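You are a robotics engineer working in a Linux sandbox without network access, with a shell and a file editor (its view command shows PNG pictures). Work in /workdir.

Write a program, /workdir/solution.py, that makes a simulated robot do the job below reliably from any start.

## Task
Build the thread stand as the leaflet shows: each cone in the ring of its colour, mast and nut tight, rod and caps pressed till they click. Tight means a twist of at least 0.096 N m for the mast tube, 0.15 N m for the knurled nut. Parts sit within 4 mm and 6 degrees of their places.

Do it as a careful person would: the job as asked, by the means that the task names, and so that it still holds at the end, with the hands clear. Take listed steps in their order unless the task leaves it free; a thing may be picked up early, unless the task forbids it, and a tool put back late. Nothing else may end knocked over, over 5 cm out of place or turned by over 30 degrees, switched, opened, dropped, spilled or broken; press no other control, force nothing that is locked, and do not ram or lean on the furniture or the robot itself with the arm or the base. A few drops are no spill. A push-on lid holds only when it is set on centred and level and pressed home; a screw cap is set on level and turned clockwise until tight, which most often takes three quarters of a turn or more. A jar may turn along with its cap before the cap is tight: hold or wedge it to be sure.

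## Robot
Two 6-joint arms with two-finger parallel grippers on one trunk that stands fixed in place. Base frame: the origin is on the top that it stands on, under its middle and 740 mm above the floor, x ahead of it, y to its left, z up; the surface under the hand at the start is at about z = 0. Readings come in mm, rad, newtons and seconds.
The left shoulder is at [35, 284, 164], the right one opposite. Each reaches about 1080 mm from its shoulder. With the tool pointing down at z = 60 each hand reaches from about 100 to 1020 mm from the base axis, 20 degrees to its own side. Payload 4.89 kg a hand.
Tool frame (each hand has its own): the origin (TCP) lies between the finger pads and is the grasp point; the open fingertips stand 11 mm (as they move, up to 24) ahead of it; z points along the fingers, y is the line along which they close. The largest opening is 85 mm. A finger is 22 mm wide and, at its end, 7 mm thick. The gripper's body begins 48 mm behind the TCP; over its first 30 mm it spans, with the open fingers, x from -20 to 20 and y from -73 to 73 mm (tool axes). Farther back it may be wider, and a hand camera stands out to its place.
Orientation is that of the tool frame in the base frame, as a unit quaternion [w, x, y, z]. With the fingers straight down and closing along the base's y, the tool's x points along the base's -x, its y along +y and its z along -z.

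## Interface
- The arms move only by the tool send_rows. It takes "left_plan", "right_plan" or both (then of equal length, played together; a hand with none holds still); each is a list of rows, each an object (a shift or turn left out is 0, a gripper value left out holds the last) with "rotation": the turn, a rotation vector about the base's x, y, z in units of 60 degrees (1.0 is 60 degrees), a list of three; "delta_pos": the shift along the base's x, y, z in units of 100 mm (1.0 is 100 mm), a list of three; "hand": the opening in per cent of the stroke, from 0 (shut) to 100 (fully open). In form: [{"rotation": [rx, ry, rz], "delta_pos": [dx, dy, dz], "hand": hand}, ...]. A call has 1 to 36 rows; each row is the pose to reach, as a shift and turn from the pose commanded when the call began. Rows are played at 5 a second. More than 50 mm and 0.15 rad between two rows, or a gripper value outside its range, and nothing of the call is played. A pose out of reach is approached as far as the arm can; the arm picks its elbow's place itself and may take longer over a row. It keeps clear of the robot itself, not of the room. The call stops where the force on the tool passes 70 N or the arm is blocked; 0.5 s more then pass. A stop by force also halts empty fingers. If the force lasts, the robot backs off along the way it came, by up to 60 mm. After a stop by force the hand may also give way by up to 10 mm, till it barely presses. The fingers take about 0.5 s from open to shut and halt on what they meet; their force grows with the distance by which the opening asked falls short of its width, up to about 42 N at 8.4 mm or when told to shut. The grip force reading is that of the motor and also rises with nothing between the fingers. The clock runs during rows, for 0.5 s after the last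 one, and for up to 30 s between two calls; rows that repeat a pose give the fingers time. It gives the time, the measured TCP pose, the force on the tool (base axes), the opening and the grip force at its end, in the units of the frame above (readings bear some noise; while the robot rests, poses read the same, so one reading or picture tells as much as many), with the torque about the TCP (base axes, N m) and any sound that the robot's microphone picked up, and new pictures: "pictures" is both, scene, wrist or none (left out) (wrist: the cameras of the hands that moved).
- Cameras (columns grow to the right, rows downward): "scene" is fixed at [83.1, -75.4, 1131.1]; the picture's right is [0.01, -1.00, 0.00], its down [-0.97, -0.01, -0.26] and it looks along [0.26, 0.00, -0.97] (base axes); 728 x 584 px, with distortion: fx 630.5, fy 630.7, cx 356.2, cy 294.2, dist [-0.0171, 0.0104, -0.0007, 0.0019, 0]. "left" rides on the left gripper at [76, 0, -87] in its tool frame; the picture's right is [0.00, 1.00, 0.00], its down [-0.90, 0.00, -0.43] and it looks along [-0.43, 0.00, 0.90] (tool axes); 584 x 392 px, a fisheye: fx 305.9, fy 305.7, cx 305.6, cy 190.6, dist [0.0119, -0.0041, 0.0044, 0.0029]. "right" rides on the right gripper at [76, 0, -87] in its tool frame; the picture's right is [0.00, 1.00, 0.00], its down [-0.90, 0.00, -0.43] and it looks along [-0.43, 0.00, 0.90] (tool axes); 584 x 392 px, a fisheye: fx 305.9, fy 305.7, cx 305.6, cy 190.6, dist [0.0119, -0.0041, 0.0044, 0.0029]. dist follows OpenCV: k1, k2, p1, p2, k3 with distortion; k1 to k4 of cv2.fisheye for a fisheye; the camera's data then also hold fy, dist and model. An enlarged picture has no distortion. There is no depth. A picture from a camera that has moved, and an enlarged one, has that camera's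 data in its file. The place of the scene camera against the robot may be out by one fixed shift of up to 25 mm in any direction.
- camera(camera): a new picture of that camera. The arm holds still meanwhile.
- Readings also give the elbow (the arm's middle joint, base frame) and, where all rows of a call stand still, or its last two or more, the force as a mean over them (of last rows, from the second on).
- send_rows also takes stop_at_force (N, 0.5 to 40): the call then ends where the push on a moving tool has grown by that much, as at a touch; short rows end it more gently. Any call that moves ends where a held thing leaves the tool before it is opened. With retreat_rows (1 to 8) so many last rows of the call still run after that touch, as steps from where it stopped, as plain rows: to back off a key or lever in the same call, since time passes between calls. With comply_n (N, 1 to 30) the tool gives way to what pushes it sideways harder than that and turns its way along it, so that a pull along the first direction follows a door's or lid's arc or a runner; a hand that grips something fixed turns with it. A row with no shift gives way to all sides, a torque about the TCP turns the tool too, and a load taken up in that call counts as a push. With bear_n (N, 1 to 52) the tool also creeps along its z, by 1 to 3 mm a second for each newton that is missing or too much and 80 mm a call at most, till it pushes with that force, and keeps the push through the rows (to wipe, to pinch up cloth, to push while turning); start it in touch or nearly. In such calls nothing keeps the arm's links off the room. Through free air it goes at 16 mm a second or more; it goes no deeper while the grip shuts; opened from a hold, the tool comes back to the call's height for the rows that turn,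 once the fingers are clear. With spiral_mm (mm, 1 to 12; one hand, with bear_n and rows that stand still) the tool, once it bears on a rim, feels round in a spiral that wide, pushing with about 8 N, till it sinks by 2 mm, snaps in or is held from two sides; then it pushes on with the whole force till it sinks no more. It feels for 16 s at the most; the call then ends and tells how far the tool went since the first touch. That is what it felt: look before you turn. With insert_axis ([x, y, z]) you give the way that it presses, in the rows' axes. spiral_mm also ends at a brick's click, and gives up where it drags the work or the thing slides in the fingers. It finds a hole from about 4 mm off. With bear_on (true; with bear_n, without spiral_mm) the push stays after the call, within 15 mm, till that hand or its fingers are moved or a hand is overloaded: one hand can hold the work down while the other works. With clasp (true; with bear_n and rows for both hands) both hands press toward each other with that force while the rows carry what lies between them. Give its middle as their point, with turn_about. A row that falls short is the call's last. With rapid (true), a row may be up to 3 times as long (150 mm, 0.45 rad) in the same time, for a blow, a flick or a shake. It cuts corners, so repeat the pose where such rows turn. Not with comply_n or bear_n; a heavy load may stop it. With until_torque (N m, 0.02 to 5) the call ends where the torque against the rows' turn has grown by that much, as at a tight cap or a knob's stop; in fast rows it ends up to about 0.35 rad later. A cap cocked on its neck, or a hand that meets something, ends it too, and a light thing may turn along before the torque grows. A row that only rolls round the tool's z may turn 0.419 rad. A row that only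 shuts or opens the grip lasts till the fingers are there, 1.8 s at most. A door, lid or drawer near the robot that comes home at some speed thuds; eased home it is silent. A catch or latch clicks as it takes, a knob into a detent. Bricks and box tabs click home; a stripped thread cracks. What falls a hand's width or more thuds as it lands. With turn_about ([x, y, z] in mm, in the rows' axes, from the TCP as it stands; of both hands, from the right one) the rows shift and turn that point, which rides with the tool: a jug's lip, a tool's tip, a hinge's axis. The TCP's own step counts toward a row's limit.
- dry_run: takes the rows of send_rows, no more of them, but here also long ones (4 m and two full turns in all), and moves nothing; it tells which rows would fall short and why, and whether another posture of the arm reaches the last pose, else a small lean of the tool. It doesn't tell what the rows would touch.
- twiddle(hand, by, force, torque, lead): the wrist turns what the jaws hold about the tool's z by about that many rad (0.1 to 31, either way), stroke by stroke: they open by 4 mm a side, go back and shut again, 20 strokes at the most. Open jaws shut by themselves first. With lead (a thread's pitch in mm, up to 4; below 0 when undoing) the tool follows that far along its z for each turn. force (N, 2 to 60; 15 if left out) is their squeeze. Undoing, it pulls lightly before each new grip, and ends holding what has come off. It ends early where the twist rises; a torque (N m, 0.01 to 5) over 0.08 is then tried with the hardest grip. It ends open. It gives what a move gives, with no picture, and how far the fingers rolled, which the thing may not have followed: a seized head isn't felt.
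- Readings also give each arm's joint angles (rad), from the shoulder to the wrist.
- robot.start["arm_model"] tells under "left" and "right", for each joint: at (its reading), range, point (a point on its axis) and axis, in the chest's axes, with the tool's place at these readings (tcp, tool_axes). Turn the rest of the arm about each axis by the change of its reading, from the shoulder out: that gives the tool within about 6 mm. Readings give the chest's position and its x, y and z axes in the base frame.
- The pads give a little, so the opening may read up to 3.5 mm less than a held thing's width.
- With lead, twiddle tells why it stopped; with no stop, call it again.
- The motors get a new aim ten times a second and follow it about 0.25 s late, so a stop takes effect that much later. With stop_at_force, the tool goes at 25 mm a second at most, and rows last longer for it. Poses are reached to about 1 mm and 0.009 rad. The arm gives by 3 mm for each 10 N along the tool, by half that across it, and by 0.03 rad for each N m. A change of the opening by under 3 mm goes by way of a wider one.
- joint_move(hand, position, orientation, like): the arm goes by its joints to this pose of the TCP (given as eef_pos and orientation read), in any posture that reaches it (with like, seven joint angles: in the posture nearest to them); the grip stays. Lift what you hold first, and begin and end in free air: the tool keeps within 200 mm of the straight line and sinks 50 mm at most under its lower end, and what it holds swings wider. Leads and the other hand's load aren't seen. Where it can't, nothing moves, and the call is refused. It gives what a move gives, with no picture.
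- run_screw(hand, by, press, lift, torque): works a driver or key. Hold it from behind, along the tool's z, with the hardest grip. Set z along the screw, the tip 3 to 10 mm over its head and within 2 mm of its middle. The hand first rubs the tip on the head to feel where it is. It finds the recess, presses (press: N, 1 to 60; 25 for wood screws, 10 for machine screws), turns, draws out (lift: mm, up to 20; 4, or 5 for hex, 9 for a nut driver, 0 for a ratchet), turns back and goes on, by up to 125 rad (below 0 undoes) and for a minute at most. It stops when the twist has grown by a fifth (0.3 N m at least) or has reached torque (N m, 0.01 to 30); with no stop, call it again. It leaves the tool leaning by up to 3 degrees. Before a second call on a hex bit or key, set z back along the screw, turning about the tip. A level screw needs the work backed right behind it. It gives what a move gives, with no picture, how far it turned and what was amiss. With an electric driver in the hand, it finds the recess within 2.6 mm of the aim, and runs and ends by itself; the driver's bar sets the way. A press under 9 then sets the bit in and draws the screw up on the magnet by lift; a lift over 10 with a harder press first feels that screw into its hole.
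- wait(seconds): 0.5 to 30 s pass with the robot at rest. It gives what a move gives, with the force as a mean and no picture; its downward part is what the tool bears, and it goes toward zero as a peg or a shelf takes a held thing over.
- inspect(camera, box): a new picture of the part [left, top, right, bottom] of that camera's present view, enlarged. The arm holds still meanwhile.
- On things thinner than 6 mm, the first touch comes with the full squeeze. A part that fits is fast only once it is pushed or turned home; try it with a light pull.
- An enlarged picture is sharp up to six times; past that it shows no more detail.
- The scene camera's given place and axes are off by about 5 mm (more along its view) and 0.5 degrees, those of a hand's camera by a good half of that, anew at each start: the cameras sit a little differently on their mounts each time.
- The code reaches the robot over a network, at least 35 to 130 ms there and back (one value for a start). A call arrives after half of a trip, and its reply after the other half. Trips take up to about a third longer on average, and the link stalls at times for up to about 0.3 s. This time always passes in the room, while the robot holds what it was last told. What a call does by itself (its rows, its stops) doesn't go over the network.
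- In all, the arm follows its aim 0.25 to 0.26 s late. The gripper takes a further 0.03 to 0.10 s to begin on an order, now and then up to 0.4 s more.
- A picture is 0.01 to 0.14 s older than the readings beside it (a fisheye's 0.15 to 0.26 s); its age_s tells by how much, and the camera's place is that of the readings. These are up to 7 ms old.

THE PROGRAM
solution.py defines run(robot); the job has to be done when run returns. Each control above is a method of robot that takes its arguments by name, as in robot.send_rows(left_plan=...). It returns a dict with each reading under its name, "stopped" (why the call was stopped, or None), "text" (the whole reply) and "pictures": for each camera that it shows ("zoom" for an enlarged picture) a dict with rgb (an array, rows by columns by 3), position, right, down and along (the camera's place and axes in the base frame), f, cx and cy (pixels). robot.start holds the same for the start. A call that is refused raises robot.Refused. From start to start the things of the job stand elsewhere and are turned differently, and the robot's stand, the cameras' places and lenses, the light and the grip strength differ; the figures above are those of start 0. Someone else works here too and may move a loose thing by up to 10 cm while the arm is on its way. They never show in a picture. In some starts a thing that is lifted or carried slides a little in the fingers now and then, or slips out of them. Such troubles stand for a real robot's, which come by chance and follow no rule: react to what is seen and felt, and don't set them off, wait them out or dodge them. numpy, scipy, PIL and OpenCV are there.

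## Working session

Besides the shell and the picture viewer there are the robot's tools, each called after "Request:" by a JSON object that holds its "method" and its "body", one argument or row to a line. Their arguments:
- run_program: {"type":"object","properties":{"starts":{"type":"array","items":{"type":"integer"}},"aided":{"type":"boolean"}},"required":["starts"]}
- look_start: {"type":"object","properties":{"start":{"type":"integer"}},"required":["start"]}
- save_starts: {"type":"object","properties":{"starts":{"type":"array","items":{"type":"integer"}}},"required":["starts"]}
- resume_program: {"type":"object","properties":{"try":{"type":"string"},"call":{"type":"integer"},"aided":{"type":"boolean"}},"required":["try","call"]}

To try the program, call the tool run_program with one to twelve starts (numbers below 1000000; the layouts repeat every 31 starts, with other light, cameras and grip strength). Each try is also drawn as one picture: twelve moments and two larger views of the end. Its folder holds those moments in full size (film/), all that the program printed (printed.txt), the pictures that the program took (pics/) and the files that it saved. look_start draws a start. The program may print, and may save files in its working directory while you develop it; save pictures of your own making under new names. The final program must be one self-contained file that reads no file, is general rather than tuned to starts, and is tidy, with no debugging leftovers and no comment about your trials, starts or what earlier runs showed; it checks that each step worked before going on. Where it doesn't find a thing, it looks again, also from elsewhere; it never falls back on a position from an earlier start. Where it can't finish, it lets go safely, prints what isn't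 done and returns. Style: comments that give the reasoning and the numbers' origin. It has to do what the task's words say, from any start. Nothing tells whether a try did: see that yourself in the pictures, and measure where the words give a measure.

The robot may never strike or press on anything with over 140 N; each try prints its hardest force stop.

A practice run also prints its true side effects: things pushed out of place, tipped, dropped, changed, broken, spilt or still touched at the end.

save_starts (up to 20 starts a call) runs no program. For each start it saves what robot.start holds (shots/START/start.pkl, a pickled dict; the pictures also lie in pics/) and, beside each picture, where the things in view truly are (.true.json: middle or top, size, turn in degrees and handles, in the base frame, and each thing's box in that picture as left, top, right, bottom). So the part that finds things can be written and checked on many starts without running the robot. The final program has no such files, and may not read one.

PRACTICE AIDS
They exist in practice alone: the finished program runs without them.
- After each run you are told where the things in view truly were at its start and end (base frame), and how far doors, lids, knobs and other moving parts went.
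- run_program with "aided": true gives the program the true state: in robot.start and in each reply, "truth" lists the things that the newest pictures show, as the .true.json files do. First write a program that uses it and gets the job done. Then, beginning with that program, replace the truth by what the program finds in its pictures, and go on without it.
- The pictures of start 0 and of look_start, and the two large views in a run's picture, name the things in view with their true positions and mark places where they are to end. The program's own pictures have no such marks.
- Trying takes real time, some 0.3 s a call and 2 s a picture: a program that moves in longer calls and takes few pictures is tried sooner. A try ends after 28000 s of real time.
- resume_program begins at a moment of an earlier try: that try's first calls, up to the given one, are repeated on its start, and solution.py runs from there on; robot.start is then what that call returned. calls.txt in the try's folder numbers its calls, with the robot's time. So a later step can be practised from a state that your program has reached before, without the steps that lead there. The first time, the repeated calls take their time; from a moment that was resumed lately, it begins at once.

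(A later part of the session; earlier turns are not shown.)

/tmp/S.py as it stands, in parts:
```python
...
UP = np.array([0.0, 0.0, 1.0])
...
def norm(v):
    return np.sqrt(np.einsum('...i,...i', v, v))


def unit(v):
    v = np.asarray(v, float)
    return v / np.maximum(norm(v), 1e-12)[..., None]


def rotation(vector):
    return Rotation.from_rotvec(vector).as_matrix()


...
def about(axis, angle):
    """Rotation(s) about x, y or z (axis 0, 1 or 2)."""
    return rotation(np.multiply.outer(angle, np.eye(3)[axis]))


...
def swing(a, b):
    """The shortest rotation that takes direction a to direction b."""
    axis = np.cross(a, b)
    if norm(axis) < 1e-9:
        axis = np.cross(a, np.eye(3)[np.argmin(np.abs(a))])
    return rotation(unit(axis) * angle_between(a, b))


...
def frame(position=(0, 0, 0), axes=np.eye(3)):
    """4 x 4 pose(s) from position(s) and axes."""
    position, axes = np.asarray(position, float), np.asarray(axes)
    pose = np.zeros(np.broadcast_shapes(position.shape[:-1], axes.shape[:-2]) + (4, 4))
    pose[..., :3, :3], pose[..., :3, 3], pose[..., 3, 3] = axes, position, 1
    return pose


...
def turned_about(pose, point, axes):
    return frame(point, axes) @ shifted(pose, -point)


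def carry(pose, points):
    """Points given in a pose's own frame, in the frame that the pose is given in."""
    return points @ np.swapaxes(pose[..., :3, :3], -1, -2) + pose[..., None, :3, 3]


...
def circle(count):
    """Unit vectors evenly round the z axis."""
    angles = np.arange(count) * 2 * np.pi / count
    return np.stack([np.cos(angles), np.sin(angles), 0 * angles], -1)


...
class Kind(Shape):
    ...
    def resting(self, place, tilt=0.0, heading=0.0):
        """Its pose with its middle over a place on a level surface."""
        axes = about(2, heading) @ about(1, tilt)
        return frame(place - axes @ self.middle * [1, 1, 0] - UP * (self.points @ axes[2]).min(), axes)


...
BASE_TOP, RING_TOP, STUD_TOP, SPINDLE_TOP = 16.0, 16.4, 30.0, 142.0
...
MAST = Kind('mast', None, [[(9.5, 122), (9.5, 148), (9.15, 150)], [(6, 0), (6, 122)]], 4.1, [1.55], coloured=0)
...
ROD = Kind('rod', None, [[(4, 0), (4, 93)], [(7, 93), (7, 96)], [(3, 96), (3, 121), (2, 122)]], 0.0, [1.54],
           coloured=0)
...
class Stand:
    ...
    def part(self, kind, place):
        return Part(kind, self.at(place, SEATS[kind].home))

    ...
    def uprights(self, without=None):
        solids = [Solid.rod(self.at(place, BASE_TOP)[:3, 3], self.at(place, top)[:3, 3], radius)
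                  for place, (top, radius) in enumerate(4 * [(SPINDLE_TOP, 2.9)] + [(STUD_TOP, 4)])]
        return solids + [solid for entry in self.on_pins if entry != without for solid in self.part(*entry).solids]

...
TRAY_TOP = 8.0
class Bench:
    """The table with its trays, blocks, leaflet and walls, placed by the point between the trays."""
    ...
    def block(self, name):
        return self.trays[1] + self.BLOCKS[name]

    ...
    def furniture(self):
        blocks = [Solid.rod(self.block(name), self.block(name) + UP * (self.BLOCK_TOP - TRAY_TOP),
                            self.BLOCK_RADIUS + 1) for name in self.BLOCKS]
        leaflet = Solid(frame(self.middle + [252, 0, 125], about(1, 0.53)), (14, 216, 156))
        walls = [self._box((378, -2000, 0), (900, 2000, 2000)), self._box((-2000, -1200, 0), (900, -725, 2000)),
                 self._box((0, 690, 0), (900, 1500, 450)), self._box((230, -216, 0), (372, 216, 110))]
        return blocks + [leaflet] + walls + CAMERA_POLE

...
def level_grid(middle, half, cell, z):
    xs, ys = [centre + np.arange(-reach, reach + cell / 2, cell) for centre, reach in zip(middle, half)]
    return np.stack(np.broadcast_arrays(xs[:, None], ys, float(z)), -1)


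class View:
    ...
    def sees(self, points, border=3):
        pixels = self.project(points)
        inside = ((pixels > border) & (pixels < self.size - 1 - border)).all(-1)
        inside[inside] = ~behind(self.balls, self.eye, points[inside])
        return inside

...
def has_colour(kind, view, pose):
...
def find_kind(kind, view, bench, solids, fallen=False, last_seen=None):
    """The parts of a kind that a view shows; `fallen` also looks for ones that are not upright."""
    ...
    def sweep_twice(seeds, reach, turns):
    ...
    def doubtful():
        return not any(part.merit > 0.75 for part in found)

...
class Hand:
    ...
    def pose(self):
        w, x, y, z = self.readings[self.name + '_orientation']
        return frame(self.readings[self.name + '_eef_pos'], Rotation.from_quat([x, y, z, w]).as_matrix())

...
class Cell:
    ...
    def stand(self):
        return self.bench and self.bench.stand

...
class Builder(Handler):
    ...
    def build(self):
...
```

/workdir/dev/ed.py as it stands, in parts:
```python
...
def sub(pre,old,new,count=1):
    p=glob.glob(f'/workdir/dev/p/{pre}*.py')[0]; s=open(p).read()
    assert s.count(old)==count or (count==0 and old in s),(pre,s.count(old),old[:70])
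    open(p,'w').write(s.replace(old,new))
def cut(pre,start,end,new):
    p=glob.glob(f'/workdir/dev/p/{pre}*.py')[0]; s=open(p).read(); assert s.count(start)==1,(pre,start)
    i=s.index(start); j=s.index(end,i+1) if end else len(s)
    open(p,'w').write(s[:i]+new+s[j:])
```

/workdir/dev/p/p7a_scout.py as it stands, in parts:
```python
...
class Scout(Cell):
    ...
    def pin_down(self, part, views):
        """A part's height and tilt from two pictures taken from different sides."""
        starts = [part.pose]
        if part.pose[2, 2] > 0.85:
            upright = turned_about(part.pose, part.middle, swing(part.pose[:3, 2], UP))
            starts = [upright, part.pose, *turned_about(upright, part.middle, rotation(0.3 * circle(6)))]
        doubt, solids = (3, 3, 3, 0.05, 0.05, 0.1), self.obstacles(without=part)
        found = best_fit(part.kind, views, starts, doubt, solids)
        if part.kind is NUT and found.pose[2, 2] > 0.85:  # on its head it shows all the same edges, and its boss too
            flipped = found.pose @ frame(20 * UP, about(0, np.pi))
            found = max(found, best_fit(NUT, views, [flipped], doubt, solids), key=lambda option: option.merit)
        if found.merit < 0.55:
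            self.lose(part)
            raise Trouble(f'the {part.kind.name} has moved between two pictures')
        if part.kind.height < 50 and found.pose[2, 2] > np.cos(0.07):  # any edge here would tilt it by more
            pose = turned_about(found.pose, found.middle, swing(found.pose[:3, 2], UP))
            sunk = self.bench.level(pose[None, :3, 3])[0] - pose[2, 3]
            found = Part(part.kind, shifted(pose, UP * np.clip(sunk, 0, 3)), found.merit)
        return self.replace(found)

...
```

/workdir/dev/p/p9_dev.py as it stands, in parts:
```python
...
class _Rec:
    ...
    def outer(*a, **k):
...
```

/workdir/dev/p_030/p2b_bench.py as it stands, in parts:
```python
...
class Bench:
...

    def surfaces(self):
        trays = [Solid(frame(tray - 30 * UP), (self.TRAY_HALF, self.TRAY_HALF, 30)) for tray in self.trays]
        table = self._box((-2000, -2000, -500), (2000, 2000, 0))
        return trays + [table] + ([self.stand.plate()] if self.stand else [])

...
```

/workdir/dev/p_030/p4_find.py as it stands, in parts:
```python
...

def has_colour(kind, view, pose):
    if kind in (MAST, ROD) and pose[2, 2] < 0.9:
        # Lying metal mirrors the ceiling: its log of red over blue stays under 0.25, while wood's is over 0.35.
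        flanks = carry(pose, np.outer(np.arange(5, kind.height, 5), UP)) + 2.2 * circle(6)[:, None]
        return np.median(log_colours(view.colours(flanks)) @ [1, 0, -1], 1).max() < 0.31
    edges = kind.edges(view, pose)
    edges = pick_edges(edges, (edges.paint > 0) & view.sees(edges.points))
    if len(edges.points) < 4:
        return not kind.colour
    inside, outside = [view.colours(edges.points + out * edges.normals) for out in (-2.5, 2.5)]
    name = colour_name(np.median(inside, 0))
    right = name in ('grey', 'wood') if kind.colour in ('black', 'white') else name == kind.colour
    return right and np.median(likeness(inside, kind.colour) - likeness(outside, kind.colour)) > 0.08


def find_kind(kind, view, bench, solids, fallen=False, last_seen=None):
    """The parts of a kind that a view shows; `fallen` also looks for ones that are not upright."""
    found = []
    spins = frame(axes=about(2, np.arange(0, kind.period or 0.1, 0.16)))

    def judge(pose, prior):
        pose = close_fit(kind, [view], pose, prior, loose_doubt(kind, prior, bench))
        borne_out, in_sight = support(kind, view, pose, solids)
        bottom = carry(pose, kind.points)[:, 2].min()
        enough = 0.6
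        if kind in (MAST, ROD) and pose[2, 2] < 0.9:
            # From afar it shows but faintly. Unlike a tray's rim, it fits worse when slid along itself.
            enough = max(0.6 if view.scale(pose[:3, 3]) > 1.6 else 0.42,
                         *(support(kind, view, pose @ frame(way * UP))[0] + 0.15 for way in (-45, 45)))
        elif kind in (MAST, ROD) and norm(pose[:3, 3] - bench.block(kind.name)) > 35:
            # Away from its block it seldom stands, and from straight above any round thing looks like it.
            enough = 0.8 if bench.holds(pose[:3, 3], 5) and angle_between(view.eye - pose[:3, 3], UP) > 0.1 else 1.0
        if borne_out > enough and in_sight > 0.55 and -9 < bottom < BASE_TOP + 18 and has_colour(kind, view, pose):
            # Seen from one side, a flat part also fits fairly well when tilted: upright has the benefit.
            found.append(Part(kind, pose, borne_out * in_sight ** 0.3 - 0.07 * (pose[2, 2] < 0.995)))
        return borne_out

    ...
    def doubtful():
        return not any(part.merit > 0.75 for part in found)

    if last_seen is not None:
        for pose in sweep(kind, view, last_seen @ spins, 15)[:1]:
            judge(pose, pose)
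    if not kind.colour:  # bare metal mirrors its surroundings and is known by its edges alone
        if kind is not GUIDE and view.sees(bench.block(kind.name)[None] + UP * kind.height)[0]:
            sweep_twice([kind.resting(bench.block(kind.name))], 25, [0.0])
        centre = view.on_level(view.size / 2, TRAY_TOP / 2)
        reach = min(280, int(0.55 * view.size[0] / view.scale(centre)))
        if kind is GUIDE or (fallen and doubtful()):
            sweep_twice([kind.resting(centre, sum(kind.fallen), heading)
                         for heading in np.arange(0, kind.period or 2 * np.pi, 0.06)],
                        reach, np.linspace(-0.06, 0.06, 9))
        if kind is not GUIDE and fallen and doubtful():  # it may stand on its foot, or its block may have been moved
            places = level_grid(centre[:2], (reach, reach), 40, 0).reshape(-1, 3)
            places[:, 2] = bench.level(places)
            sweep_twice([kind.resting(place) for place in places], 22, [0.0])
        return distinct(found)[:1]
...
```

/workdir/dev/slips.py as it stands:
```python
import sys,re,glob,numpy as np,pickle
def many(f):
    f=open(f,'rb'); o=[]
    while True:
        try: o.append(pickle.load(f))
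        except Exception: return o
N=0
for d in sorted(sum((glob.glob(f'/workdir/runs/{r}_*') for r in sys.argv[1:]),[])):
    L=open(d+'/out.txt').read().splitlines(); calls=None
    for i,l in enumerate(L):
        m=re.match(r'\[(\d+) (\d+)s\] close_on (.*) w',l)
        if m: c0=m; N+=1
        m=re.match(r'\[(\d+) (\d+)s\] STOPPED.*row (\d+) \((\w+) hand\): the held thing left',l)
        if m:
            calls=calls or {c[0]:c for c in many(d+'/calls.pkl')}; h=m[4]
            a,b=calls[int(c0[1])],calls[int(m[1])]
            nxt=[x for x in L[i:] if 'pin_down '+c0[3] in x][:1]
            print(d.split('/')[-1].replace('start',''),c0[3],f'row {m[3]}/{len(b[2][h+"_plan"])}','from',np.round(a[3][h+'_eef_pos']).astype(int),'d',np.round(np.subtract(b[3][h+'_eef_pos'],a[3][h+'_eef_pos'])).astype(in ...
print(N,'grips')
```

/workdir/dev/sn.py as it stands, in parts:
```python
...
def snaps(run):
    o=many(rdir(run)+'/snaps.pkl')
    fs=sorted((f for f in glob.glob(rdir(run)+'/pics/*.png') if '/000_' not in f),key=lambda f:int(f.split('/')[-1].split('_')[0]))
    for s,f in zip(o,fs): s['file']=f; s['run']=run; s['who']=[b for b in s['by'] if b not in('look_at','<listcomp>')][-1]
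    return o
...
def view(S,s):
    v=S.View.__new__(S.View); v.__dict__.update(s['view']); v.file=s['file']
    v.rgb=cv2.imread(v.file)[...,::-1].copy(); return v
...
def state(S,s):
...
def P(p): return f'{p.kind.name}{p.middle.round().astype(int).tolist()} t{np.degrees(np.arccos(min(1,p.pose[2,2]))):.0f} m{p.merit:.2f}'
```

```bash
cd /workdir; python3 dev/slips.py 027 030 031 2>&1 | cut -c1-150; grep -n "rod" runs/031_start188/*.txt | grep -v out.txt | grep -v printed | head -5; ls runs/031_start188; cat dev/slender.py | head -50
```

```text
027_126 teal cone row 7/7 from [551 527  82] d [  0   0 117] dt 2.6 [548, 525, 51] t0
027_126 rod row 7/7 from [ 469 -196  129] d [  0   0 103] dt 2.2 [468, -197, 69] t0
027_132 yellow cone row 7/7 from [173 309  86] d [ -1   0 114] dt 2.4 [213, 442, 51] t0
027_133 mast row 7/7 from [ 467 -465  157] d [  1   1 109] dt 2.3 [405, -522, 11] t90
027_135 holder row 11/18 from [ 577 -306   38] d [-64 264 190] dt 5.5 [576, -181, 21] t0
027_135 red cone row 12/17 from [518 580  87] d [  19 -301  182] dt 5.8 [487, 298, 31] t94
027_135 teal cone row 7/7 from [635 519  83] d [  1   0 106] dt 2.4 [637, 519, 49] t0
030_165 rod row 6/6 from [ 464 -496  134] d [ 0  0 99] dt 2.0 [467, -497, 69] t0
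030_165 nut row 7/7 from [211 185  37] d [  0   1 106] dt 2.2 [210, 185, 17] t0
030_168 nut row 2/14 from [507 435  36] d [  0  -2 110] dt 3.3 [508, 435, 16] t0
030_173 holder row 7/7 from [ 347 -332   46] d [  0   0 110] dt 2.5 [355, -322, 28] t0
030_175 nut row 7/7 from [ 187 -107   30] d [ -1  -1 118] dt 3.1 [175, -108, 8] t0
030_178 holder row 2/18 from [ 594 -324   39] d [  0  -1 118] dt 3.1 [591, -327, 20] t0
030_183 pad row 2/11 from [387 454  31] d [ -1   0 111] dt 3.1 [219, 15, 15] t0
030_183 holder row 7/7 from [ 204 -179   50] d [ 11 -27 110] dt 2.7 [365, -115, 28] t0
030_183 holder row 3/20 from [ 267 -347   41] d [  7  16 128] dt 3.2 [256, -338, 20] t0
031_200 holder row 7/7 from [ 336 -379   40] d [  1  -1 105] dt 2.3 [391, -324, 20] t179
031_201 red cone row 7/7 from [667 415  83] d [ -1   0 118] dt 3.0 [666, 416, 51] t0
031_201 nut row 12/12 from [134  86  30] d [192 -14 281] dt 5.3 [192, 73, 8] t7
031_203 yellow cone row 7/7 from [219  39  83] d [ 0  0 93] dt 1.9 [214, 39, 51] t0
031_203 rod row 7/7 from [ 469 -195  131] d [ 1  0 87] dt 2.0 [468, -195, 69] t0
031_205 red cone row 13/21 from [431 463  81] d [  66 -327  208] dt 5.4 [503, 282, 59] t0
031_205 red cone row 7/7 from [504 282  90] d [ 0  0 94] dt 2.1 [498, 282, 59] t0
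031_208 mast row 7/7 from [ 469 -564  156] d [ 0  0 84] dt 2.2 [466, -566, 85] t0
031_208 holder row 7/7 from [ 373 -691   40] d [ -1   2 117] dt 2.9 [369, -689, 20] t0
031_213 mast row 7/7 from [ 472 -569  155] d [  0   1 110] dt 2.3 [468, -565, 84] t0
031_213 purple cone row 9/9 from [186  91  86] d [ 144 -204  182] dt 4.5 [74, -82, 25] t95
778 grips
calls.pkl
calls.txt
film
film.png
out.txt
pics
printed.txt
snaps.pkl
solution.py
start.pkl
# candidates of lying mast/rod in all pictures after drops -> /tmp/cands.pkl
import sys,re,os; sys.path.insert(0,'/workdir/dev')
from sn import *
import multiprocessing as mp
def intervals():
    out=[]
    for d in sorted(glob.glob('/workdir/runs/02[4-9]_*')+glob.glob('/workdir/runs/03*')):
        if not os.path.exists(d+'/out.txt'): continue
        L=open(d+'/out.txt').read().split('\n'); n=0; open_=None
        for l in L:
            q=re.match(r'\[(\d+)',l); n=int(q[1]) if q else n
            m=re.search(r'TEST DROP (mast|rod)|the (mast|rod) slipped',l)
            if m and not open_: open_=(m[1] or m[2],n)
            if open_ and ('close_on '+open_[0] in l or 'FAILED' in l or 'END' in l):
                out.append((d.split('/')[-1].replace('start',''),*open_,n)); open_=None
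    return out+[('028_152','rod',925,1040)]
def jobs():
    J=[]
    for run,k,a,b in intervals():
        J+=[(run,k,a,s) for s in snaps(run) if a<=s['n']<=b and s['who'] in('search','look_again')][:9]
    return J
```

```bash
cd /workdir; cp -r dev/p dev/p_032; cat dev/ed.py; sed -n 22,80p dev/slender.py; cat dev/p/p9*.py
```

```text
# sub(file_prefix, old, new): exact, unique replacement in dev/p
import glob
def sub(pre,old,new,count=1):
    p=glob.glob(f'/workdir/dev/p/{pre}*.py')[0]; s=open(p).read()
    assert s.count(old)==count or (count==0 and old in s),(pre,s.count(old),old[:70])
    open(p,'w').write(s.replace(old,new))
def cut(pre,start,end,new):
    p=glob.glob(f'/workdir/dev/p/{pre}*.py')[0]; s=open(p).read(); assert s.count(start)==1,(pre,start)
    i=s.index(start); j=s.index(end,i+1) if end else len(s)
    open(p,'w').write(s[:i]+new+s[j:])


# ======================= development hooks (not part of the final program) =======================
import sys as _sys, pickle as _pickle, time as _time, traceback as _tb
_run = run
_MAX_SETBACKS, _MAX_WALL = 25, 4800
_G = {'n': 0, 't': 0.0, 'truth': None, 'b': None}


def _log(*a):
    print(f"[{_G['n']} {_G['t']:.0f}s]", *a)


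def _r(x, d=1):
    return np.round(np.asarray(x, float), d).tolist()


class _Rec:
    def __init__(self, robot):
        self._robot, self.start, self.Refused = robot, robot.start, robot.Refused
        self._f = open('calls.pkl', 'wb')

    def __getattr__(self, name):
        def call(**k):
            _G['n'] += 1
            reply = getattr(self._robot, name)(**k)
            _G['t'] = reply.get('time', _G['t']) or _G['t']
            if name in ('camera', 'inspect'):
                _G['truth'] = reply.get('truth')
            if reply.get('heard'):
                _log('HEARD', reply['heard'], 'Fz', reply['left_ft_force'][2], reply['right_ft_force'][2])
            if reply.get('stopped') and 'stop_at_force' not in k:
                _log('STOPPED', name, reply['stopped'][:150])
            if name == 'twiddle':
                h = k['hand']
                _log('twiddle', {q: reply.get(q) for q in ('fingers rolled', 'strokes')}, 'z', reply[h + '_eef_pos'][2], 'M', reply[h + '_moment'])
            _pickle.dump((_G['n'], name, k, {q: v for q, v in reply.items() if q not in ('pictures', 'truth')}), self._f)
            self._f.flush()
            return reply
        return call


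def _wrap(owner, name, after):
    inner = owner[name] if isinstance(owner, dict) else getattr(owner, name)

    def outer(*a, **k):
        pre = _G['b'] and {h.name: h.hold for h in _G['b'].hands}, _G['b'] and _G['b'].stand and _G['b'].stand.pose
        t0 = _time.process_time()
        result = inner(*a, **k)
        _G['pre'] = pre
        try:
            text = after(result, *a, **k)
        except Exception:
            text = 'LOGERR ' + _tb.format_exc()[-200:]
        if text is not None:
            cpu = _time.process_time() - t0
            _log(name, text, f'(cpu {cpu:.0f})' if cpu > 4 else '')
        return result
    if isinstance(owner, dict):
        owner[name] = outer
    else:
        setattr(owner, name, outer)


def _tilt(pose):
    return round(float(np.degrees(np.arccos(np.clip(pose[2, 2], -1, 1)))))


def _p(part):
    return part and f'{part.kind.name}{_r(part.middle, 0)} t{_tilt(part.pose)} m{part.merit:.2f}'.replace('.0,', ',').replace('.0]', ']')


def _snap(view, hand, points=None):
    b = _G['b']
    _pickle.dump(dict(n=_G['n'], hand=hand.name, by=[f.name for f in _tb.extract_stack() if f.name not in ('outer', '_snap')][-3:],
                      view={k: v for k, v in view.__dict__.items() if k != 'rgb'}, readings=dict(hand.readings, pictures=None),
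                      hands={h.name: dict(aim=h.aim, correction=h.correction, calibrated=h.calibrated, held=h.held and h.held.name, hold=h.hold, width=h.width, mount=h.mount) for h in b.hands},
                      bench=b.bench and dict(middle=b.bench.middle, trays=b.bench.trays), stand=b.stand and (b.stand.pose, b.stand.colours, [(k.name, p) for k, p in b.stand.on_pins]),
                      parts=[(p.kind.name, p.pose, p.merit) for p in b.parts], truth=_G['truth'], to_do=[k.name for k in b.to_do]), _G['f'])
    _G['f'].flush()


_LAYOUTS = {0: (367.0, -70.0, -90.0), 1: (402.0, -149.0, -177.0), 2: (402.0, 148.0, -80.0), 3: (402.0, 142.0, -97.0), 4: (379.0, -157.0, -10.0), 5: (393.0, 58.0, -83.0), 6: (223.0, 24.0, -179.0), 7: (335.0, -14.0, -92.0), 8: (336.0, 63.0, -90.0), 9: (284.0, -74.0, 78.0), 10: (427.0, -160.0, -91.0), 11: (327.0, 121.0, -175.0), 12: (356.0, 47.0, 169.0), 13: (401.0, 42.0, -84.0), 14: (374.0, 118.0, -93.0), 15: (341.0, 121.0, -91.0), 16: (400.0, 123.0, -101.0), 17: (383.0, 131.0, -145.0), 18: (376.0, 46.0, -95.0), 19: (267.0, -67.0, -161.0), 20: (368.0, -176.0, -91.0), 21: (392.0, -171.0, -87.0), 22: (380.0, -145.0, -94.0), 23: (239.0, 16.0, -98.0), 24: (347.0, -63.0, -89.0), 25: (418.0, -73.0, -6.0), 26: (384.0, 13.0, -97.0), 27: (333.0, -177.0, 171.0), 28: (268.0, 190.0, -90.0), 29: (331.0, 38.0, -93.0), 30: (367.0, 142.0, -97.0)}
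_TESTS = {}


def _inject(robot):
    base = [t for t in robot.start.get('truth') or [] if t['name'] == 'thread stand base']
    layout = base and [n for n, v in _LAYOUTS.items() if v == (*base[0]['centre'][:2], base[0]['yaw'])]
    tests = list(_TESTS.get(layout[0], [])) if layout else []
    _log('layout', layout, 'tests', tests)
    play, askew, rng = Hand.play, Builder.askew, np.random.default_rng(int(robot.start['left_eef_pos'][0]))

    def played(h, poses, opening=None, **k):
        word = h.held and h.held.name.split()[-1]
        if word in tests and _sys._getframe(1).f_code.co_name == 'travel' and len(poses) > 5 and (
                word not in ('pad', 'holder', 'cap', 'cone') or rng.random() < 0.4):
            tests.remove(word)
            count = int(rng.integers(3, min(len(poses), 11)))
            rows = h._rows(poses[:count])
            rows[-2]['hand'] = float(min(100, 100 * (h.width + 22) / WIDEST))
            h._call('send_rows', **{h.name + '_plan': rows})
            h.aim = poses[count - 1]
            _log('TEST DROP', word, _r(h.foot))
            return play(h, h.aim[None], 0)
        return play(h, poses, opening, **k)
    Hand.play = played
    skew = sum(t for t in tests if not isinstance(t, str))
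    lower = Builder.lower

    def lowered(b, h):
        lower(b, h)
        if h.held is GUIDE and skew:
            _log('TEST SKEW', skew)
            h.line(turned_about(h.aim, h.foot, about(2, np.radians(skew))))
    Builder.lower = lowered
    screw = Builder.screw

    def screwed(b, h):
        kind = h.held
        ok = screw(b, h)
        if ok and 'probe' in tests:
            def read():
                r = h._call('wait', seconds=1.5)
                return r[h.name + '_moment'][2], h.joints[5], _r(h.force)
            free = read()
            h.set_opening(0)
            start, base = h.aim, read()
            _log('PROBE', kind.name, 'free', free, 'gripped', base)
            for k in range(1, 14):
                h.line(turned_about(start, start[:3, 3], rotation(start[:3, 2] * 0.012 * k)))
                now = read()
                _log('PROBE cmd', round(0.012 * k, 3), 'roll', round(now[1] - base[1], 3), 'M', round(now[0] - free[0], 3), now[2])
                if abs(now[0] - free[0]) > 0.22:
                    break
            h.set_opening(h.width + 12)
        return ok
    Builder.screw = screwed


def run(robot):
    _sys.stdout = open('out.txt', 'w', buffering=1)
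    _G['f'] = open('snaps.pkl', 'wb')
    _pickle.dump(robot.start, open('start.pkl', 'wb'))
    g = globals()
    _inject(robot)
    _wrap(Builder, '__init__', lambda r, b, *a: _G.update(b=b))
    _wrap(Hand, 'picture', _snap)
    _wrap(g, 'fit_base', lambda r, v, p, *a, **k: f'{len(v)}v s{r[1]:.2f} d{_r(r[0][:3, 3] - p[:3, 3])}' + (f' at {_r(r[0][:3, 3])} corr {_r(k["calibrate"].correction * [1, 1, 1, 57, 57, 57])}' if k.get('calibrate') else ''))
    _wrap(g, 'find_bench', lambda r, *a: str(r and _r(r.trays)))
    _wrap(g, 'best_fit', lambda r, *a, **k: _G.update(merit=r.merit))
    _wrap(Scout, 'take_in', lambda r, *a, **k: '; '.join(map(_p, r)))
    _wrap(Scout, 'search', lambda r, b, *a, **k: 'missing ' + str([q.name for q in dict.fromkeys(ORDER) if b.missing(q)]))
    _wrap(Scout, 'pin_down', lambda r, b, p, *a: f'{_p(r)} d{_r(r.middle - p.middle)}')
    _wrap(Scout, 'measure_hold', lambda r, b, h: f"m{_G['merit']:.2f} foot{_r(h.hold[:3, 3])} d{_r(h.hold[:3, 3] - _G['pre'][0][h.name][:3, 3])} axis{_r(57.3 * h.hold[:2, 2])}")
    for _n in ('plan_grasp', 'plan_makeshift'):
      _wrap(Handler, _n, lambda r, b, p, *a: str(r and f'{p.kind.name} {r.hand.name} c{r.cost:.0f} lean{180 - _tilt(r.pose)} open{r.opening:.0f} direct={r.direct}' + ' MAKESHIFT' * r.makeshift))
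    _wrap(Handler, 'close_on', lambda r, b, h, p, pose, *a: f'{p.kind.name} w{h.width:.1f} off{_r(h.pose[:3, 3] - pose[:3, 3])} F{_r(h.force)}')
    _wrap(Handler, 'set_down', lambda r, b, h: _p(b.parts[-1]))
    _wrap(Builder, 'measure_pin', lambda r, b, h, place, *a: f'place {place} d{_r(r - b.stand.at(place, SEATS[h.held].pin)[:3, 3])}')
    _wrap(Hand, 'line', lambda r, h, goal, **k: f"F{k['stop_at_force']} {'touch' if r else 'free'} short{_r(h.pose[:3, 3] - goal[:3, 3])} F{_r(h.force)}" + (f' foot z{h.foot[2]:.1f} w{h.opening:.1f}' if h.held else '') if 'stop_at_force' in k else None)
    _wrap(Builder, 'peck', lambda r, b, h, tool, *a: f'{h.held.name} {r} foot-top{_r(h.pose[:3, 3] - tool[:3, 3])}')
    _wrap(Builder, 'sight_foot', lambda r, b, h: f'{r if r is None else _r(r @ h.pose[:3, :3])} foot{_r(h.hold[:3, 3])}')
    _wrap(Builder, 'press', lambda r, b, h: str(r))
    _wrap(Hand, 'may_play', lambda r, *a: None if r else 'REFUSED')
    _wrap(Builder, 'screw', lambda r, *a: str(r))
    _wrap(Builder, 'inspect_seat', lambda r, b, h, kind, place: f"{_p(r)} m{_G['merit']:.2f}" + (f' d{_r(r.pose[:3, 3] - b.stand.at(place, SEATS[kind].home)[:3, 3])} yaw{57.3 * turn_of(r.pose[:3, :3] @ b.stand.pose[:3, :3].T)[2]:.1f}' if r else ''))
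    t0 = _time.time()
    _recover = Builder.recover

    def recover(b):
        _G['sb'] = _G.get('sb', 0) + 1
        if _G['sb'] > _MAX_SETBACKS or _time.time() - t0 > _MAX_WALL:
            raise RuntimeError('dev limit')
        _recover(b)
    Builder.recover = recover
    _add = Builder.add

    def add(b, kind):
        try:
            return _add(b, kind)
        except Exception as e:
            if not isinstance(e, Trouble):
                _log('CRASH (caught)', _tb.format_exc())
            raise
    Builder.add = add
    try:
        _run(_Rec(robot))
    except Exception:
        _log('CRASH', _tb.format_exc())
    _log(f'END wall {_time.time() - t0:.0f} cpu {_time.process_time():.0f}')
```

```bash
cd /workdir; grep -n "def level_grid" -A8 dev/p/*.py; grep -n "^def frame" -A12 dev/p/*.py; python3 - <<'E'
import sys; sys.path.insert(0,'/workdir/dev')
from ed import *
sub('p2b','''    def surfaces(self):''','''    def caught_poses(self, name):
        """Poses of a mast or rod that fell on its block: upright on top, or wedged in the hole, which is 2 mm wider."""
        leans = level_grid((0, 0), (0.42, 0.42), 0.035, 0).reshape(-1, 3)
        leans = leans[norm(leans) < 0.43]
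        depths, axes = np.where(norm(leans) > 0.06, 2 / (norm(leans) + 1e-9), 0), rotation(leans)
        return frame(self.block(name) + UP * (self.BLOCK_TOP - TRAY_TOP) - depths[:, None] * axes[..., 2], axes)

    def surfaces(self):''')
sub('p4','''            sweep_twice([kind.resting(bench.block(kind.name))], 25, [0.0])
''','''            sweep_twice([kind.resting(bench.block(kind.name))], 25, [0.0])
            if fallen and doubtful():
                sweep_twice(bench.caught_poses(kind.name), 15, [0.0])
''')
sub('p4','''        if borne_out > enough and in_sight > 0.55 and -9 < bottom < BASE_TOP + 18 and has_colour(kind, view, pose):
''','''        if borne_out > enough and in_sight > 0.55 and -9 < bottom < highest and has_colour(kind, view, pose):
''')
sub('p4','''    spins = frame(axes=about(2, np.arange(0, kind.period or 0.1, 0.16)))
''','''    spins = frame(axes=about(2, np.arange(0, kind.period or 0.1, 0.16)))
    highest = Bench.BLOCK_TOP + 6 if kind in (MAST, ROD) else BASE_TOP + 18  # what its lowest point may rest on
''')
E
cat > /tmp/t1.py <<'E'
import sys,time; sys.path.insert(0,'/workdir/dev')
from sn import *
import multiprocessing as mp
S=build()
def job(s):
    v=view(S,s); b,h=state(S,s); bl=b.bench.block('rod')
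    if not v.sees((bl+[0,0,80])[None])[0]: return None
    t=time.time(); r=S.find_kind(S.ROD,v,b.bench,b.bench.furniture()+b.stand.uprights(),True)
    return f"{s['n']} {s['who']} {[P(p)+' foot'+str(p.pose[:3,3].round()) for p in r]} {time.time()-t:.1f}"
with mp.Pool(2) as p:
    for r in p.imap(job,[s for s in snaps('031_188') if s['n']>=830]):
        if r: print(r)
E
export OMP_NUM_THREADS=1 OPENBLAS_NUM_THREADS=1; python3 /tmp/t1.py
```

```text
dev/p/p3a_view.py:3:def level_grid(middle, half, cell, z):
dev/p/p3a_view.py-4-    xs, ys = [centre + np.arange(-reach, reach + cell / 2, cell) for centre, reach in zip(middle, half)]
dev/p/p3a_view.py-5-    return np.stack(np.broadcast_arrays(xs[:, None], ys, float(z)), -1)
dev/p/p3a_view.py-6-
dev/p/p3a_view.py-7-
dev/p/p3a_view.py-8-class View:
dev/p/p3a_view.py-9-    """One picture of a hand camera, with the camera's place and what the arms hide."""
dev/p/p3a_view.py-10-
dev/p/p3a_view.py-11-    def __init__(self, picture, correction, balls):
dev/p/p0_head.py:71:def frame(position=(0, 0, 0), axes=np.eye(3)):
dev/p/p0_head.py-72-    """4 x 4 pose(s) from position(s) and axes."""
dev/p/p0_head.py-73-    position, axes = np.asarray(position, float), np.asarray(axes)
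dev/p/p0_head.py-74-    pose = np.zeros(np.broadcast_shapes(position.shape[:-1], axes.shape[:-2]) + (4, 4))
dev/p/p0_head.py-75-    pose[..., :3, :3], pose[..., :3, 3], pose[..., 3, 3] = axes, position, 1
dev/p/p0_head.py-76-    return pose
dev/p/p0_head.py-77-
dev/p/p0_head.py-78-
dev/p/p0_head.py-79-def shifted(pose, shift):
dev/p/p0_head.py-80-    return frame(pose[..., :3, 3] + shift, pose[..., :3, :3])
dev/p/p0_head.py-81-
dev/p/p0_head.py-82-
dev/p/p0_head.py-83-def turned_about(pose, point, axes):
835 search ['rod[453, -186, 89] t16 m0.78 foot[ 468. -194.   31.]'] 1.9
840 look_again ['rod[453, -188, 90] t17 m0.79 foot[ 467. -198.   31.]'] 2.1
920 search ['rod[455, -184, 91] t20 m0.87 foot[ 475. -189.   33.]'] 1.9
1080 search ['rod[449, -180, 86] t7 m0.84 foot[ 456. -179.   26.]'] 2.0
1085 look_again ['rod[453, -186, 90] t16 m0.78 foot[ 468. -195.   31.]'] 1.9
1089 search ['rod[442, -183, 69] t2 m0.90 foot[ 440. -185.    8.]'] 0.0
1093 look_again ['rod[453, -182, 88] t13 m0.77 foot[ 466. -182.   28.]'] 1.9
1097 search ['rod[450, -181, 88] t10 m0.86 foot[ 461. -180.   28.]'] 1.8
1102 look_again ['rod[453, -186, 90] t16 m0.79 foot[ 468. -194.   31.]'] 1.9
1106 search ['rod[450, -181, 87] t10 m0.82 foot[ 461. -179.   26.]'] 1.8
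1111 look_again ['rod[453, -187, 90] t17 m0.82 foot[ 467. -196.   32.]'] 1.9
1116 search ['rod[449, -180, 88] t9 m0.81 foot[ 458. -178.   27.]'] 1.8
1121 look_again ['rod[451, -188, 89] t14 m0.78 foot[ 461. -198.   30.]'] 1.9
1251 search ['rod[455, -181, 89] t18 m0.81 foot[ 474. -180.   32.]'] 1.8
1255 look_again ['rod[453, -186, 89] t16 m0.74 foot[ 468. -194.   31.]'] 5.3
1260 search [] 7.7
1389 search ['rod[450, -181, 69] t3 m0.81 foot[ 453. -181.    8.]'] 0.1
1393 look_again ['rod[453, -187, 90] t17 m0.78 foot[ 468. -196.   32.]'] 1.9
1397 search ['rod[448, -182, 84] t7 m0.79 foot[ 456. -181.   24.]'] 1.9
1401 look_again ['rod[452, -187, 89] t16 m0.81 foot[ 466. -196.   30.]'] 1.8
```

```bash
cd /workdir; python3 - <<'E'
import sys; sys.path.insert(0,'/workdir/dev')
from ed import *
cut('p2b','    def caught_poses(self, name):','    def surfaces(self):','')
sub('p4','''def has_colour(kind, view, pose):''','''def wedged_poses(mouth):
    """Poses of a mast or rod that has fallen back askew into its block's hole, which is 2 mm wider than it."""
    leans = level_grid((0, 0), (0.42, 0.42), 0.035, 0).reshape(-1, 3)
    leans = leans[(norm(leans) > 0.06) & (norm(leans) < 0.43)]
    return frame(mouth, rotation(leans)) @ frame(np.outer(-2 / norm(leans), UP))


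def has_colour(kind, view, pose):''')
sub('p4','''                sweep_twice(bench.caught_poses(kind.name), 15, [0.0])
''','''                mouth = bench.block(kind.name) + UP * (Bench.BLOCK_TOP - TRAY_TOP)
                sweep_twice(wedged_poses(mouth), 5, [0.0])
                sweep_twice([kind.resting(mouth)], 18, [0.0])
''')
sub('p7a','''            starts = [upright, part.pose, *turned_about(upright, part.middle, rotation(0.3 * circle(6)))]
''','''            starts = [upright, part.pose, *turned_about(upright, part.middle, rotation(0.3 * circle(6)))]
        elif part.kind in (MAST, ROD):  # with an end propped up on something, it looks much the same from one side
            ends = carry(part.pose, np.outer((0, part.kind.height), UP))
            sights = (views[0].eye - ends) / (views[0].eye - ends)[:, 2:]
            for rises in ((0, 15), (15, 0), (0, 30), (30, 0), (0, 45), (45, 0), (30, 30)):
                foot, head = ends + sights * np.c_[list(rises)]
                starts.append(frame((foot + head) / 2, swing(UP, unit(head - foot))) @ frame(-part.kind.middle))
''')
E
export OMP_NUM_THREADS=1 OPENBLAS_NUM_THREADS=1; python3 /tmp/t1.py; grep -n "^def swing" -A8 dev/p/p0*.py; sed -n 1,400p dev/p/p6*.py
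```

```text
835 search ['rod[453, -186, 89] t16 m0.78 foot[ 468. -194.   31.]'] 1.7
840 look_again ['rod[453, -188, 90] t17 m0.79 foot[ 467. -198.   31.]'] 1.8
920 search ['rod[455, -185, 90] t20 m0.84 foot[ 475. -190.   33.]'] 1.6
1080 search ['rod[453, -187, 89] t17 m0.78 foot[ 468. -195.   31.]'] 1.6
1085 look_again ['rod[453, -186, 90] t16 m0.78 foot[ 468. -195.   31.]'] 1.7
1089 search ['rod[442, -183, 69] t2 m0.90 foot[ 440. -185.    8.]'] 0.1
1093 look_again ['rod[453, -187, 89] t17 m0.79 foot[ 468. -197.   31.]'] 1.7
1097 search ['rod[453, -186, 89] t17 m0.77 foot[ 468. -195.   31.]'] 1.7
1102 look_again ['rod[453, -186, 90] t16 m0.79 foot[ 468. -194.   31.]'] 1.7
1106 search ['rod[449, -181, 84] t7 m0.83 foot[ 456. -181.   24.]'] 1.5
1111 look_again ['rod[453, -187, 90] t17 m0.82 foot[ 467. -196.   32.]'] 1.6
1116 search ['rod[452, -187, 90] t17 m0.79 foot[ 468. -195.   31.]'] 1.6
1121 look_again ['rod[452, -187, 91] t15 m0.77 foot[ 465. -196.   32.]'] 1.6
1251 search ['rod[452, -187, 90] t16 m0.74 foot[ 467. -195.   31.]'] 6.9
1255 look_again ['rod[453, -187, 89] t16 m0.75 foot[ 467. -197.   30.]'] 1.9
1260 search [] 6.8
1389 search ['rod[450, -181, 69] t3 m0.81 foot[ 453. -181.    8.]'] 0.0
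1393 look_again ['rod[453, -187, 90] t17 m0.78 foot[ 468. -196.   32.]'] 1.5
1397 search ['rod[452, -187, 90] t15 m0.78 foot[ 465. -196.   31.]'] 1.6
1401 look_again ['rod[452, -187, 89] t16 m0.81 foot[ 466. -196.   30.]'] 1.7
59:def swing(a, b):
60-    """The shortest rotation that takes direction a to direction b."""
61-    axis = np.cross(a, b)
62-    if norm(axis) < 1e-9:
63-        axis = np.cross(a, np.eye(3)[np.argmin(np.abs(a))])
64-    return rotation(unit(axis) * angle_between(a, b))
65-
66-
67-def wrap(angle, period=2 * np.pi):
# ------------------------------------------------------- both arms in their room

OVER_ALL = 108.0  # the top of the tallest loose part, a cone on a tray

# One arm works while the other waits at a berth, an angle of its first joint. That is usually outward, but there
# its shoulder may cover a part. The robot's shapes are a little slimmer than those modelled here, so where nothing
# else serves, poses with a smaller gap are put to it in a dry run. Costs count roughly as rows to be played.
Arrangement = namedtuple('Arrangement', 'cost berth self_gap')
OUTWARD = -1.0
ARRANGEMENTS = [Arrangement(cost + extra, berth, self_gap) for extra, self_gap in ((0, SELF_GAP), (150, 12.0))
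                for cost, berth in ((0, OUTWARD), (45, -2.7), (55, 0.0), (65, 0.9))]


def with_margin(points, margin):
    """Points all round the given ones, to frame them in a picture."""
    return (points[:, None] + margin * np.concatenate([circle(8), [UP, -UP]])).reshape(-1, 3)


class Cell:
    """Moves the hands about the room without touching anything, and points their cameras."""

    def __init__(self, robot):
        readings, self.sounds = dict(robot.start), []
        self.left, self.right = self.hands = [Hand(robot, name, readings, self.sounds) for name in ('left', 'right')]
        self.left.other, self.right.other = self.right, self.left
        self.bench = None
        self.parts = []  # the loose ones
        self.setbacks = 0  # failed attempts at the present step
        self.arrangement = ARRANGEMENTS[0]
        self.random = np.random.default_rng(0)

    @property
    def stand(self):
        return self.bench and self.bench.stand

    def variety(self, count):
        """Random costs that grow with the setbacks, so that a choice that failed is not just repeated."""
        return self.random.uniform(0, 12 * self.setbacks, count)

    def obstacles(self, without=None):
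        """All that stands on the table, less one loose part or one (kind, place) of the stand."""
        return (self.bench.furniture() + (self.stand.uprights(without) if self.stand else [])
                + [solid for part in self.parts if part is not without for solid in part.solids])

    def arranged(self, plan, *arguments):
        """Choose the arrangement under which a plan comes cheapest; returns that plan's result, or None."""
        least, chosen, best = np.inf, ARRANGEMENTS[0], None
        for self.arrangement in ARRANGEMENTS:
            result = self.arrangement.cost < least and plan(*arguments)
            if result and result.cost + self.arrangement.cost < least:
                least, chosen, best = result.cost + self.arrangement.cost, self.arrangement, result
        self.arrangement = chosen
        return best

    def arm_solids(self, hand, pose):
        """An arm, with its tool at a pose, as an obstacle for the other one; the robot wants 40 % more gap here."""
        links = arm_links(hand.side, joints_for(hand.side, pose[None])[0])[1]
        grip, camera = carry(pose, np.array([[0, 0, -45.0], [40, 0, -90]]))
        return [Solid.rod(grip, camera, 85, rounded=True)] + [
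            Solid.rod(a[0], b[0], radius + 1.4 * self.arrangement.self_gap, rounded=True)
            for a, b, radius in links.values()]

    @staticmethod
    def heel_gaps(hand, headings, solids):
        """The upper arm's lower end swings round the pedestal so low that it can brush a standing cone."""
        heels = SHOULDER + np.einsum('nij,kj->nki', about(2, -headings), [(0, -120, 0), (0, -155, 0)])
        return gap(heels * [1, hand.side, 1], np.full(2, 90.0), solids)

    def swing_range(self, hand):
        """How far the first joint can go either way before the heel nears a loose part."""
        limits = []
        for way in (-1, 1):
            headings = hand.joints[0] + way * np.arange(0, 4, 0.03)
            gaps = self.heel_gaps(hand, headings, [solid for part in self.parts for solid in part.solids])
            limits.append(headings[np.argmax(np.r_[gaps[:-1] < min(0, gaps[0]), True])])
        return limits

    def room(self, hand, poses, opening, solids, load=None, floor=-np.inf):
        """The free space round arm and hand at each pose; -inf where the arm cannot get."""
        low, high = self.swing_range(hand)
        headings = joints_for(hand.side, poses)[0][:, 0]
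        return np.where((low < headings) & (headings < high),
                        clearance(hand.side, poses, opening, solids, load, floor, self.arrangement.self_gap), -np.inf)

    def travel(self, hand, goal, opening=None):
        """Go to a pose in free air: directly if that is clear, else over the top."""
        solids = self.bench.surfaces() + self.obstacles() + self.arm_solids(hand.other, hand.other.pose)
        widths = {hand.opening, hand.opening if opening is None else opening}
        start, best = hand.aim, None
        ends = np.array([start, goal])

        def margins(poses):
            """Free space, and height over the loose parts: someone may have moved one unseen."""
            return np.array([np.min([self.room(hand, poses, width, solids, hand.load) for width in widths], 0),
                             lowest(poses, hand.opening, hand.load) - OVER_ALL])

        def raised(pose, height):
            return shifted(pose, UP * max(0.0, height - pose[2, 3]))

        def routes():
            yield [start, goal]
            for height in max(start[2, 3], goal[2, 3]) + np.array([0, 50, 110, 180, 260]):
                yield [start, raised(start, height), raised(goal, height), goal]
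            joints = joints_for(hand.side, ends)[0]
            for tipped in (0.12, 0.25):  # a stretched arm cannot rise straight, but can tip back
                yield [start, *arm_links(hand.side, joints - [0, tipped, 0, 0, 0, 0])[0], goal]
            for lift, elbow in ((0.0, 1.6), (-0.3, 1.7), (-0.1, 1.2), (-0.6, 1.7), (0.3, 1.3)):
                joints[:, 1:5] = lift, elbow, lift + elbow, np.pi / 2
                for rise in (0, 80):
                    yield [start, shifted(start, UP * rise), *arm_links(hand.side, joints)[0],
                           shifted(goal, UP * rise), goal]
            for count, rise in itertools.product(range(2, 0 if best else len(hand.trail) + 1), (0, 120)):
                yield [start, *hand.trail[:count], shifted(goal, UP * rise), goal]  # out of a corner as it came in
            for _ in range(0 if best else 40):
                steps = self.random.uniform((-40, -40, 0), (40, 40, 90), (2, 3))
                via = self.random.uniform((0, -0.3, 1.2, 1.2, 1.3, -1), (1, 0.4, 1.8, 1.9, 1.8, 1), (1, 6))
                yield [start, shifted(start, steps[0]), *arm_links(hand.side, via)[0], shifted(goal, steps[1]), goal]

        at_ends = margins(ends)
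        if at_ends[0, 1] < 0:
            raise Trouble(f'no room for the {hand.name} hand at its goal')
        for corners in routes():
            path = joint_path(hand.side, corners)
            if path is None:
                continue
            # Rows cut corners a little: 22 mm are kept free, except close to a narrower end.
            tested = path[1::2]
            wanted = np.full((2, len(tested)), 22.0)
            for end, there in zip(ends, np.maximum(at_ends.T, -OVER_ALL)):
                away = norm(tested[:, :3, 3] - end[:3, 3]) + 30 * norm(turn_of(tested[:, :3, :3] @ end[:3, :3].T))
                wanted = np.minimum(wanted, there[:, None] - 2 + np.outer((0.1, 0.6), np.maximum(away - 15, 0)))
            have = margins(tested)
            lack = (wanted - have).max()
            if have[0].min() < min(6.0, at_ends[0].min() - 1.5, at_ends[0].min() / 2) or (best and lack > best[0]):
                continue
            rows = as_rows(path, 40.0 if hand.held else ROW_SHIFT)
            if hand.may_play(rows):
                best = lack, rows, corners[::-1]
                if lack <= 0:
                    break
        if best is None:
            raise Trouble(f'no free way for the {hand.name} hand')
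        _, rows, hand.trail = best
        stopped = hand.play(rows, opening)
        if stopped:
            raise Trouble(f'the {hand.name} hand was stopped on its way ({stopped})')

    def rise(self, hand, least=0.0):
        """Come up over the loose parts, straight or back along the fingers, as far as there is room."""
        height = max(OVER_ALL + 10 - lowest(hand.aim[None], hand.opening, hand.load)[0], least)
        ways = [UP, hand.aim[:3, 2] / min(hand.aim[2, 2], -0.55)][::1 if hand.held else -1]
        if height <= 0:
            return None
        for share, way in itertools.product((1, 0.7, 0.4), ways[:1] if hand.held in (MAST, ROD) else ways):
            poses = shifted(hand.aim, np.outer(np.linspace(0, share * height, 6), way))
            room = clearance(hand.side, poses, hand.opening, self.obstacles(), self_gap=0)
            if room.min() >= min(room[0] - 2, 0) and hand.may_play(poses[1:]):
                return hand.line(poses[-1], step=18)
        return None

    def park_pose(self, hand, berth=None):
        """Folded up and swung as far towards the berth as walls and parts allow."""
        berth = self.arrangement.berth if berth is None else berth
        headings = np.clip(np.arange(0.9, berth - 0.05, -0.1), *np.add(self.swing_range(hand), (0.03, -0.03)))
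        forearm = 1.35 if berth < 0 else 0.6  # over the table it rears up, for the other arm to pass below
        poses = arm_links(hand.side, np.array([[heading, lift, forearm - lift, forearm, np.pi / 2, 0.0]
                                               for heading in headings for lift in (-0.25, -0.5)]))[0]
        room = np.minimum(clearance(hand.side, poses, WIDEST, self.bench.furniture()), 25).reshape(-1, 2)
        first = np.argmax(room.max(1))
        last = first + np.argmax(np.r_[room[first + 1:].max(1) < 25, True])
        return poses[2 * last + np.argmax(room[last])]

    def park(self, hand, berth=None):
        pose = self.park_pose(hand, berth)
        if norm(hand.aim[:3, 3] - pose[:3, 3]) > 20:
            self.travel(hand, pose)

    def parked(self, hand):
        return self.arm_solids(hand, self.park_pose(hand))

    def give_way(self, hand):
        """Park the other arm; if this one is in its way, this one withdraws first."""
        try:
            self.park(hand.other)
        except Trouble:
            self.park(hand, OUTWARD)
            self.park(hand.other)

    def effort(self, hand, poses):
        """About how many rows it takes the hand to get to each pose."""
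        roll = np.abs(joints_for(hand.side, poses)[0] - hand.joints) @ [0.3, 0, 0, 0.3, 0.3, 1]
        return norm(np.c_[(poses[:, :3, 3] - hand.aim[:3, 3]) / ROW_SHIFT, roll / ROW_TURN]) + self.variety(len(poses))

    def viewpoints(self, hand, points, distance, slant, bearing):
        """Tool poses from which the camera has a free sight of the points, the best first.

        The line of sight should be `slant` off the vertical, heading for `bearing` if one is given.
        """
        heading, lean, aside, farther = np.array(list(itertools.product(
            np.arange(24) * np.pi / 12, slant + np.array([0, -0.2, 0.2, 0.4, 0.6]), (0, -0.35, 0.35), (1, 1.3)))).T
        axes = about(2, heading) @ about(0, aside)
        sight = np.einsum('nij,nj->ni', axes, about(1, -lean) @ -UP)
        # The target is put 14 degrees above the picture's middle, where no finger
        # is in the way; that line is 0.2 rad off the tool's axis.
        axes = axes @ about(1, 0.2 - lean) @ FINGERS_DOWN
        eyes = (points.min(0) + points.max(0)) / 2 - sight * (distance * farther)[:, None]
        poses = frame(eyes - axes @ hand.mount[:3, 3], axes)
        cost = self.effort(hand, poses) + 40 * (farther - 1) + 10 * np.abs(aside)
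        if bearing is None:
            cost += 80 * np.abs(angle_between(sight, -UP) - slant)
        else:
            cost += 120 * angle_between(sight, about(2, bearing) @ about(1, -slant) @ -UP)
        things = self.obstacles()
        other_arm = self.arm_solids(hand.other, hand.other.pose)
        free = self.room(hand, poses, WIDEST, things + other_arm, hand.load, OVER_ALL) > 22
        things = [solid for solid in things if solid.distance(points).min() > 0.5]
        points = points[::len(points) // 40 + 1]
        others = arm_balls(hand.other.side, hand.other.pose, hand.other.opening)
        order, best = [i for i in np.argsort(cost) if free[i]], np.inf
        for i in order:
            if cost[i] > best + 10:
                cost[i] += 200
                continue
            hidden = behind(np.concatenate([arm_balls(hand.side, poses[i], WIDEST), others]), eyes[i], points)
            cost[i] += 200 * (hidden | hidden_by(things, eyes[i], points)).mean()
            best = min(best, cost[i])
        return poses[sorted(order, key=lambda i: cost[i])]

    def look_at(self, hand, points, margin, distance, slant=0.0, bearing=None, also=()):
        """Take the camera to a viewpoint for the points, and picture them and those in `also`, with a margin."""
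        for pose in self.viewpoints(hand, points, distance, slant, bearing)[:5]:
            before = hand.aim
            try:
                self.travel(hand, pose, None if hand.held else WIDEST)
            except Trouble:
                if hand.aim is before:  # no way there: try the next
                    continue
                raise
            return hand.picture(with_margin(np.vstack([points, *also]), margin))
        raise Trouble(f'the {hand.name} camera finds no viewpoint')
```

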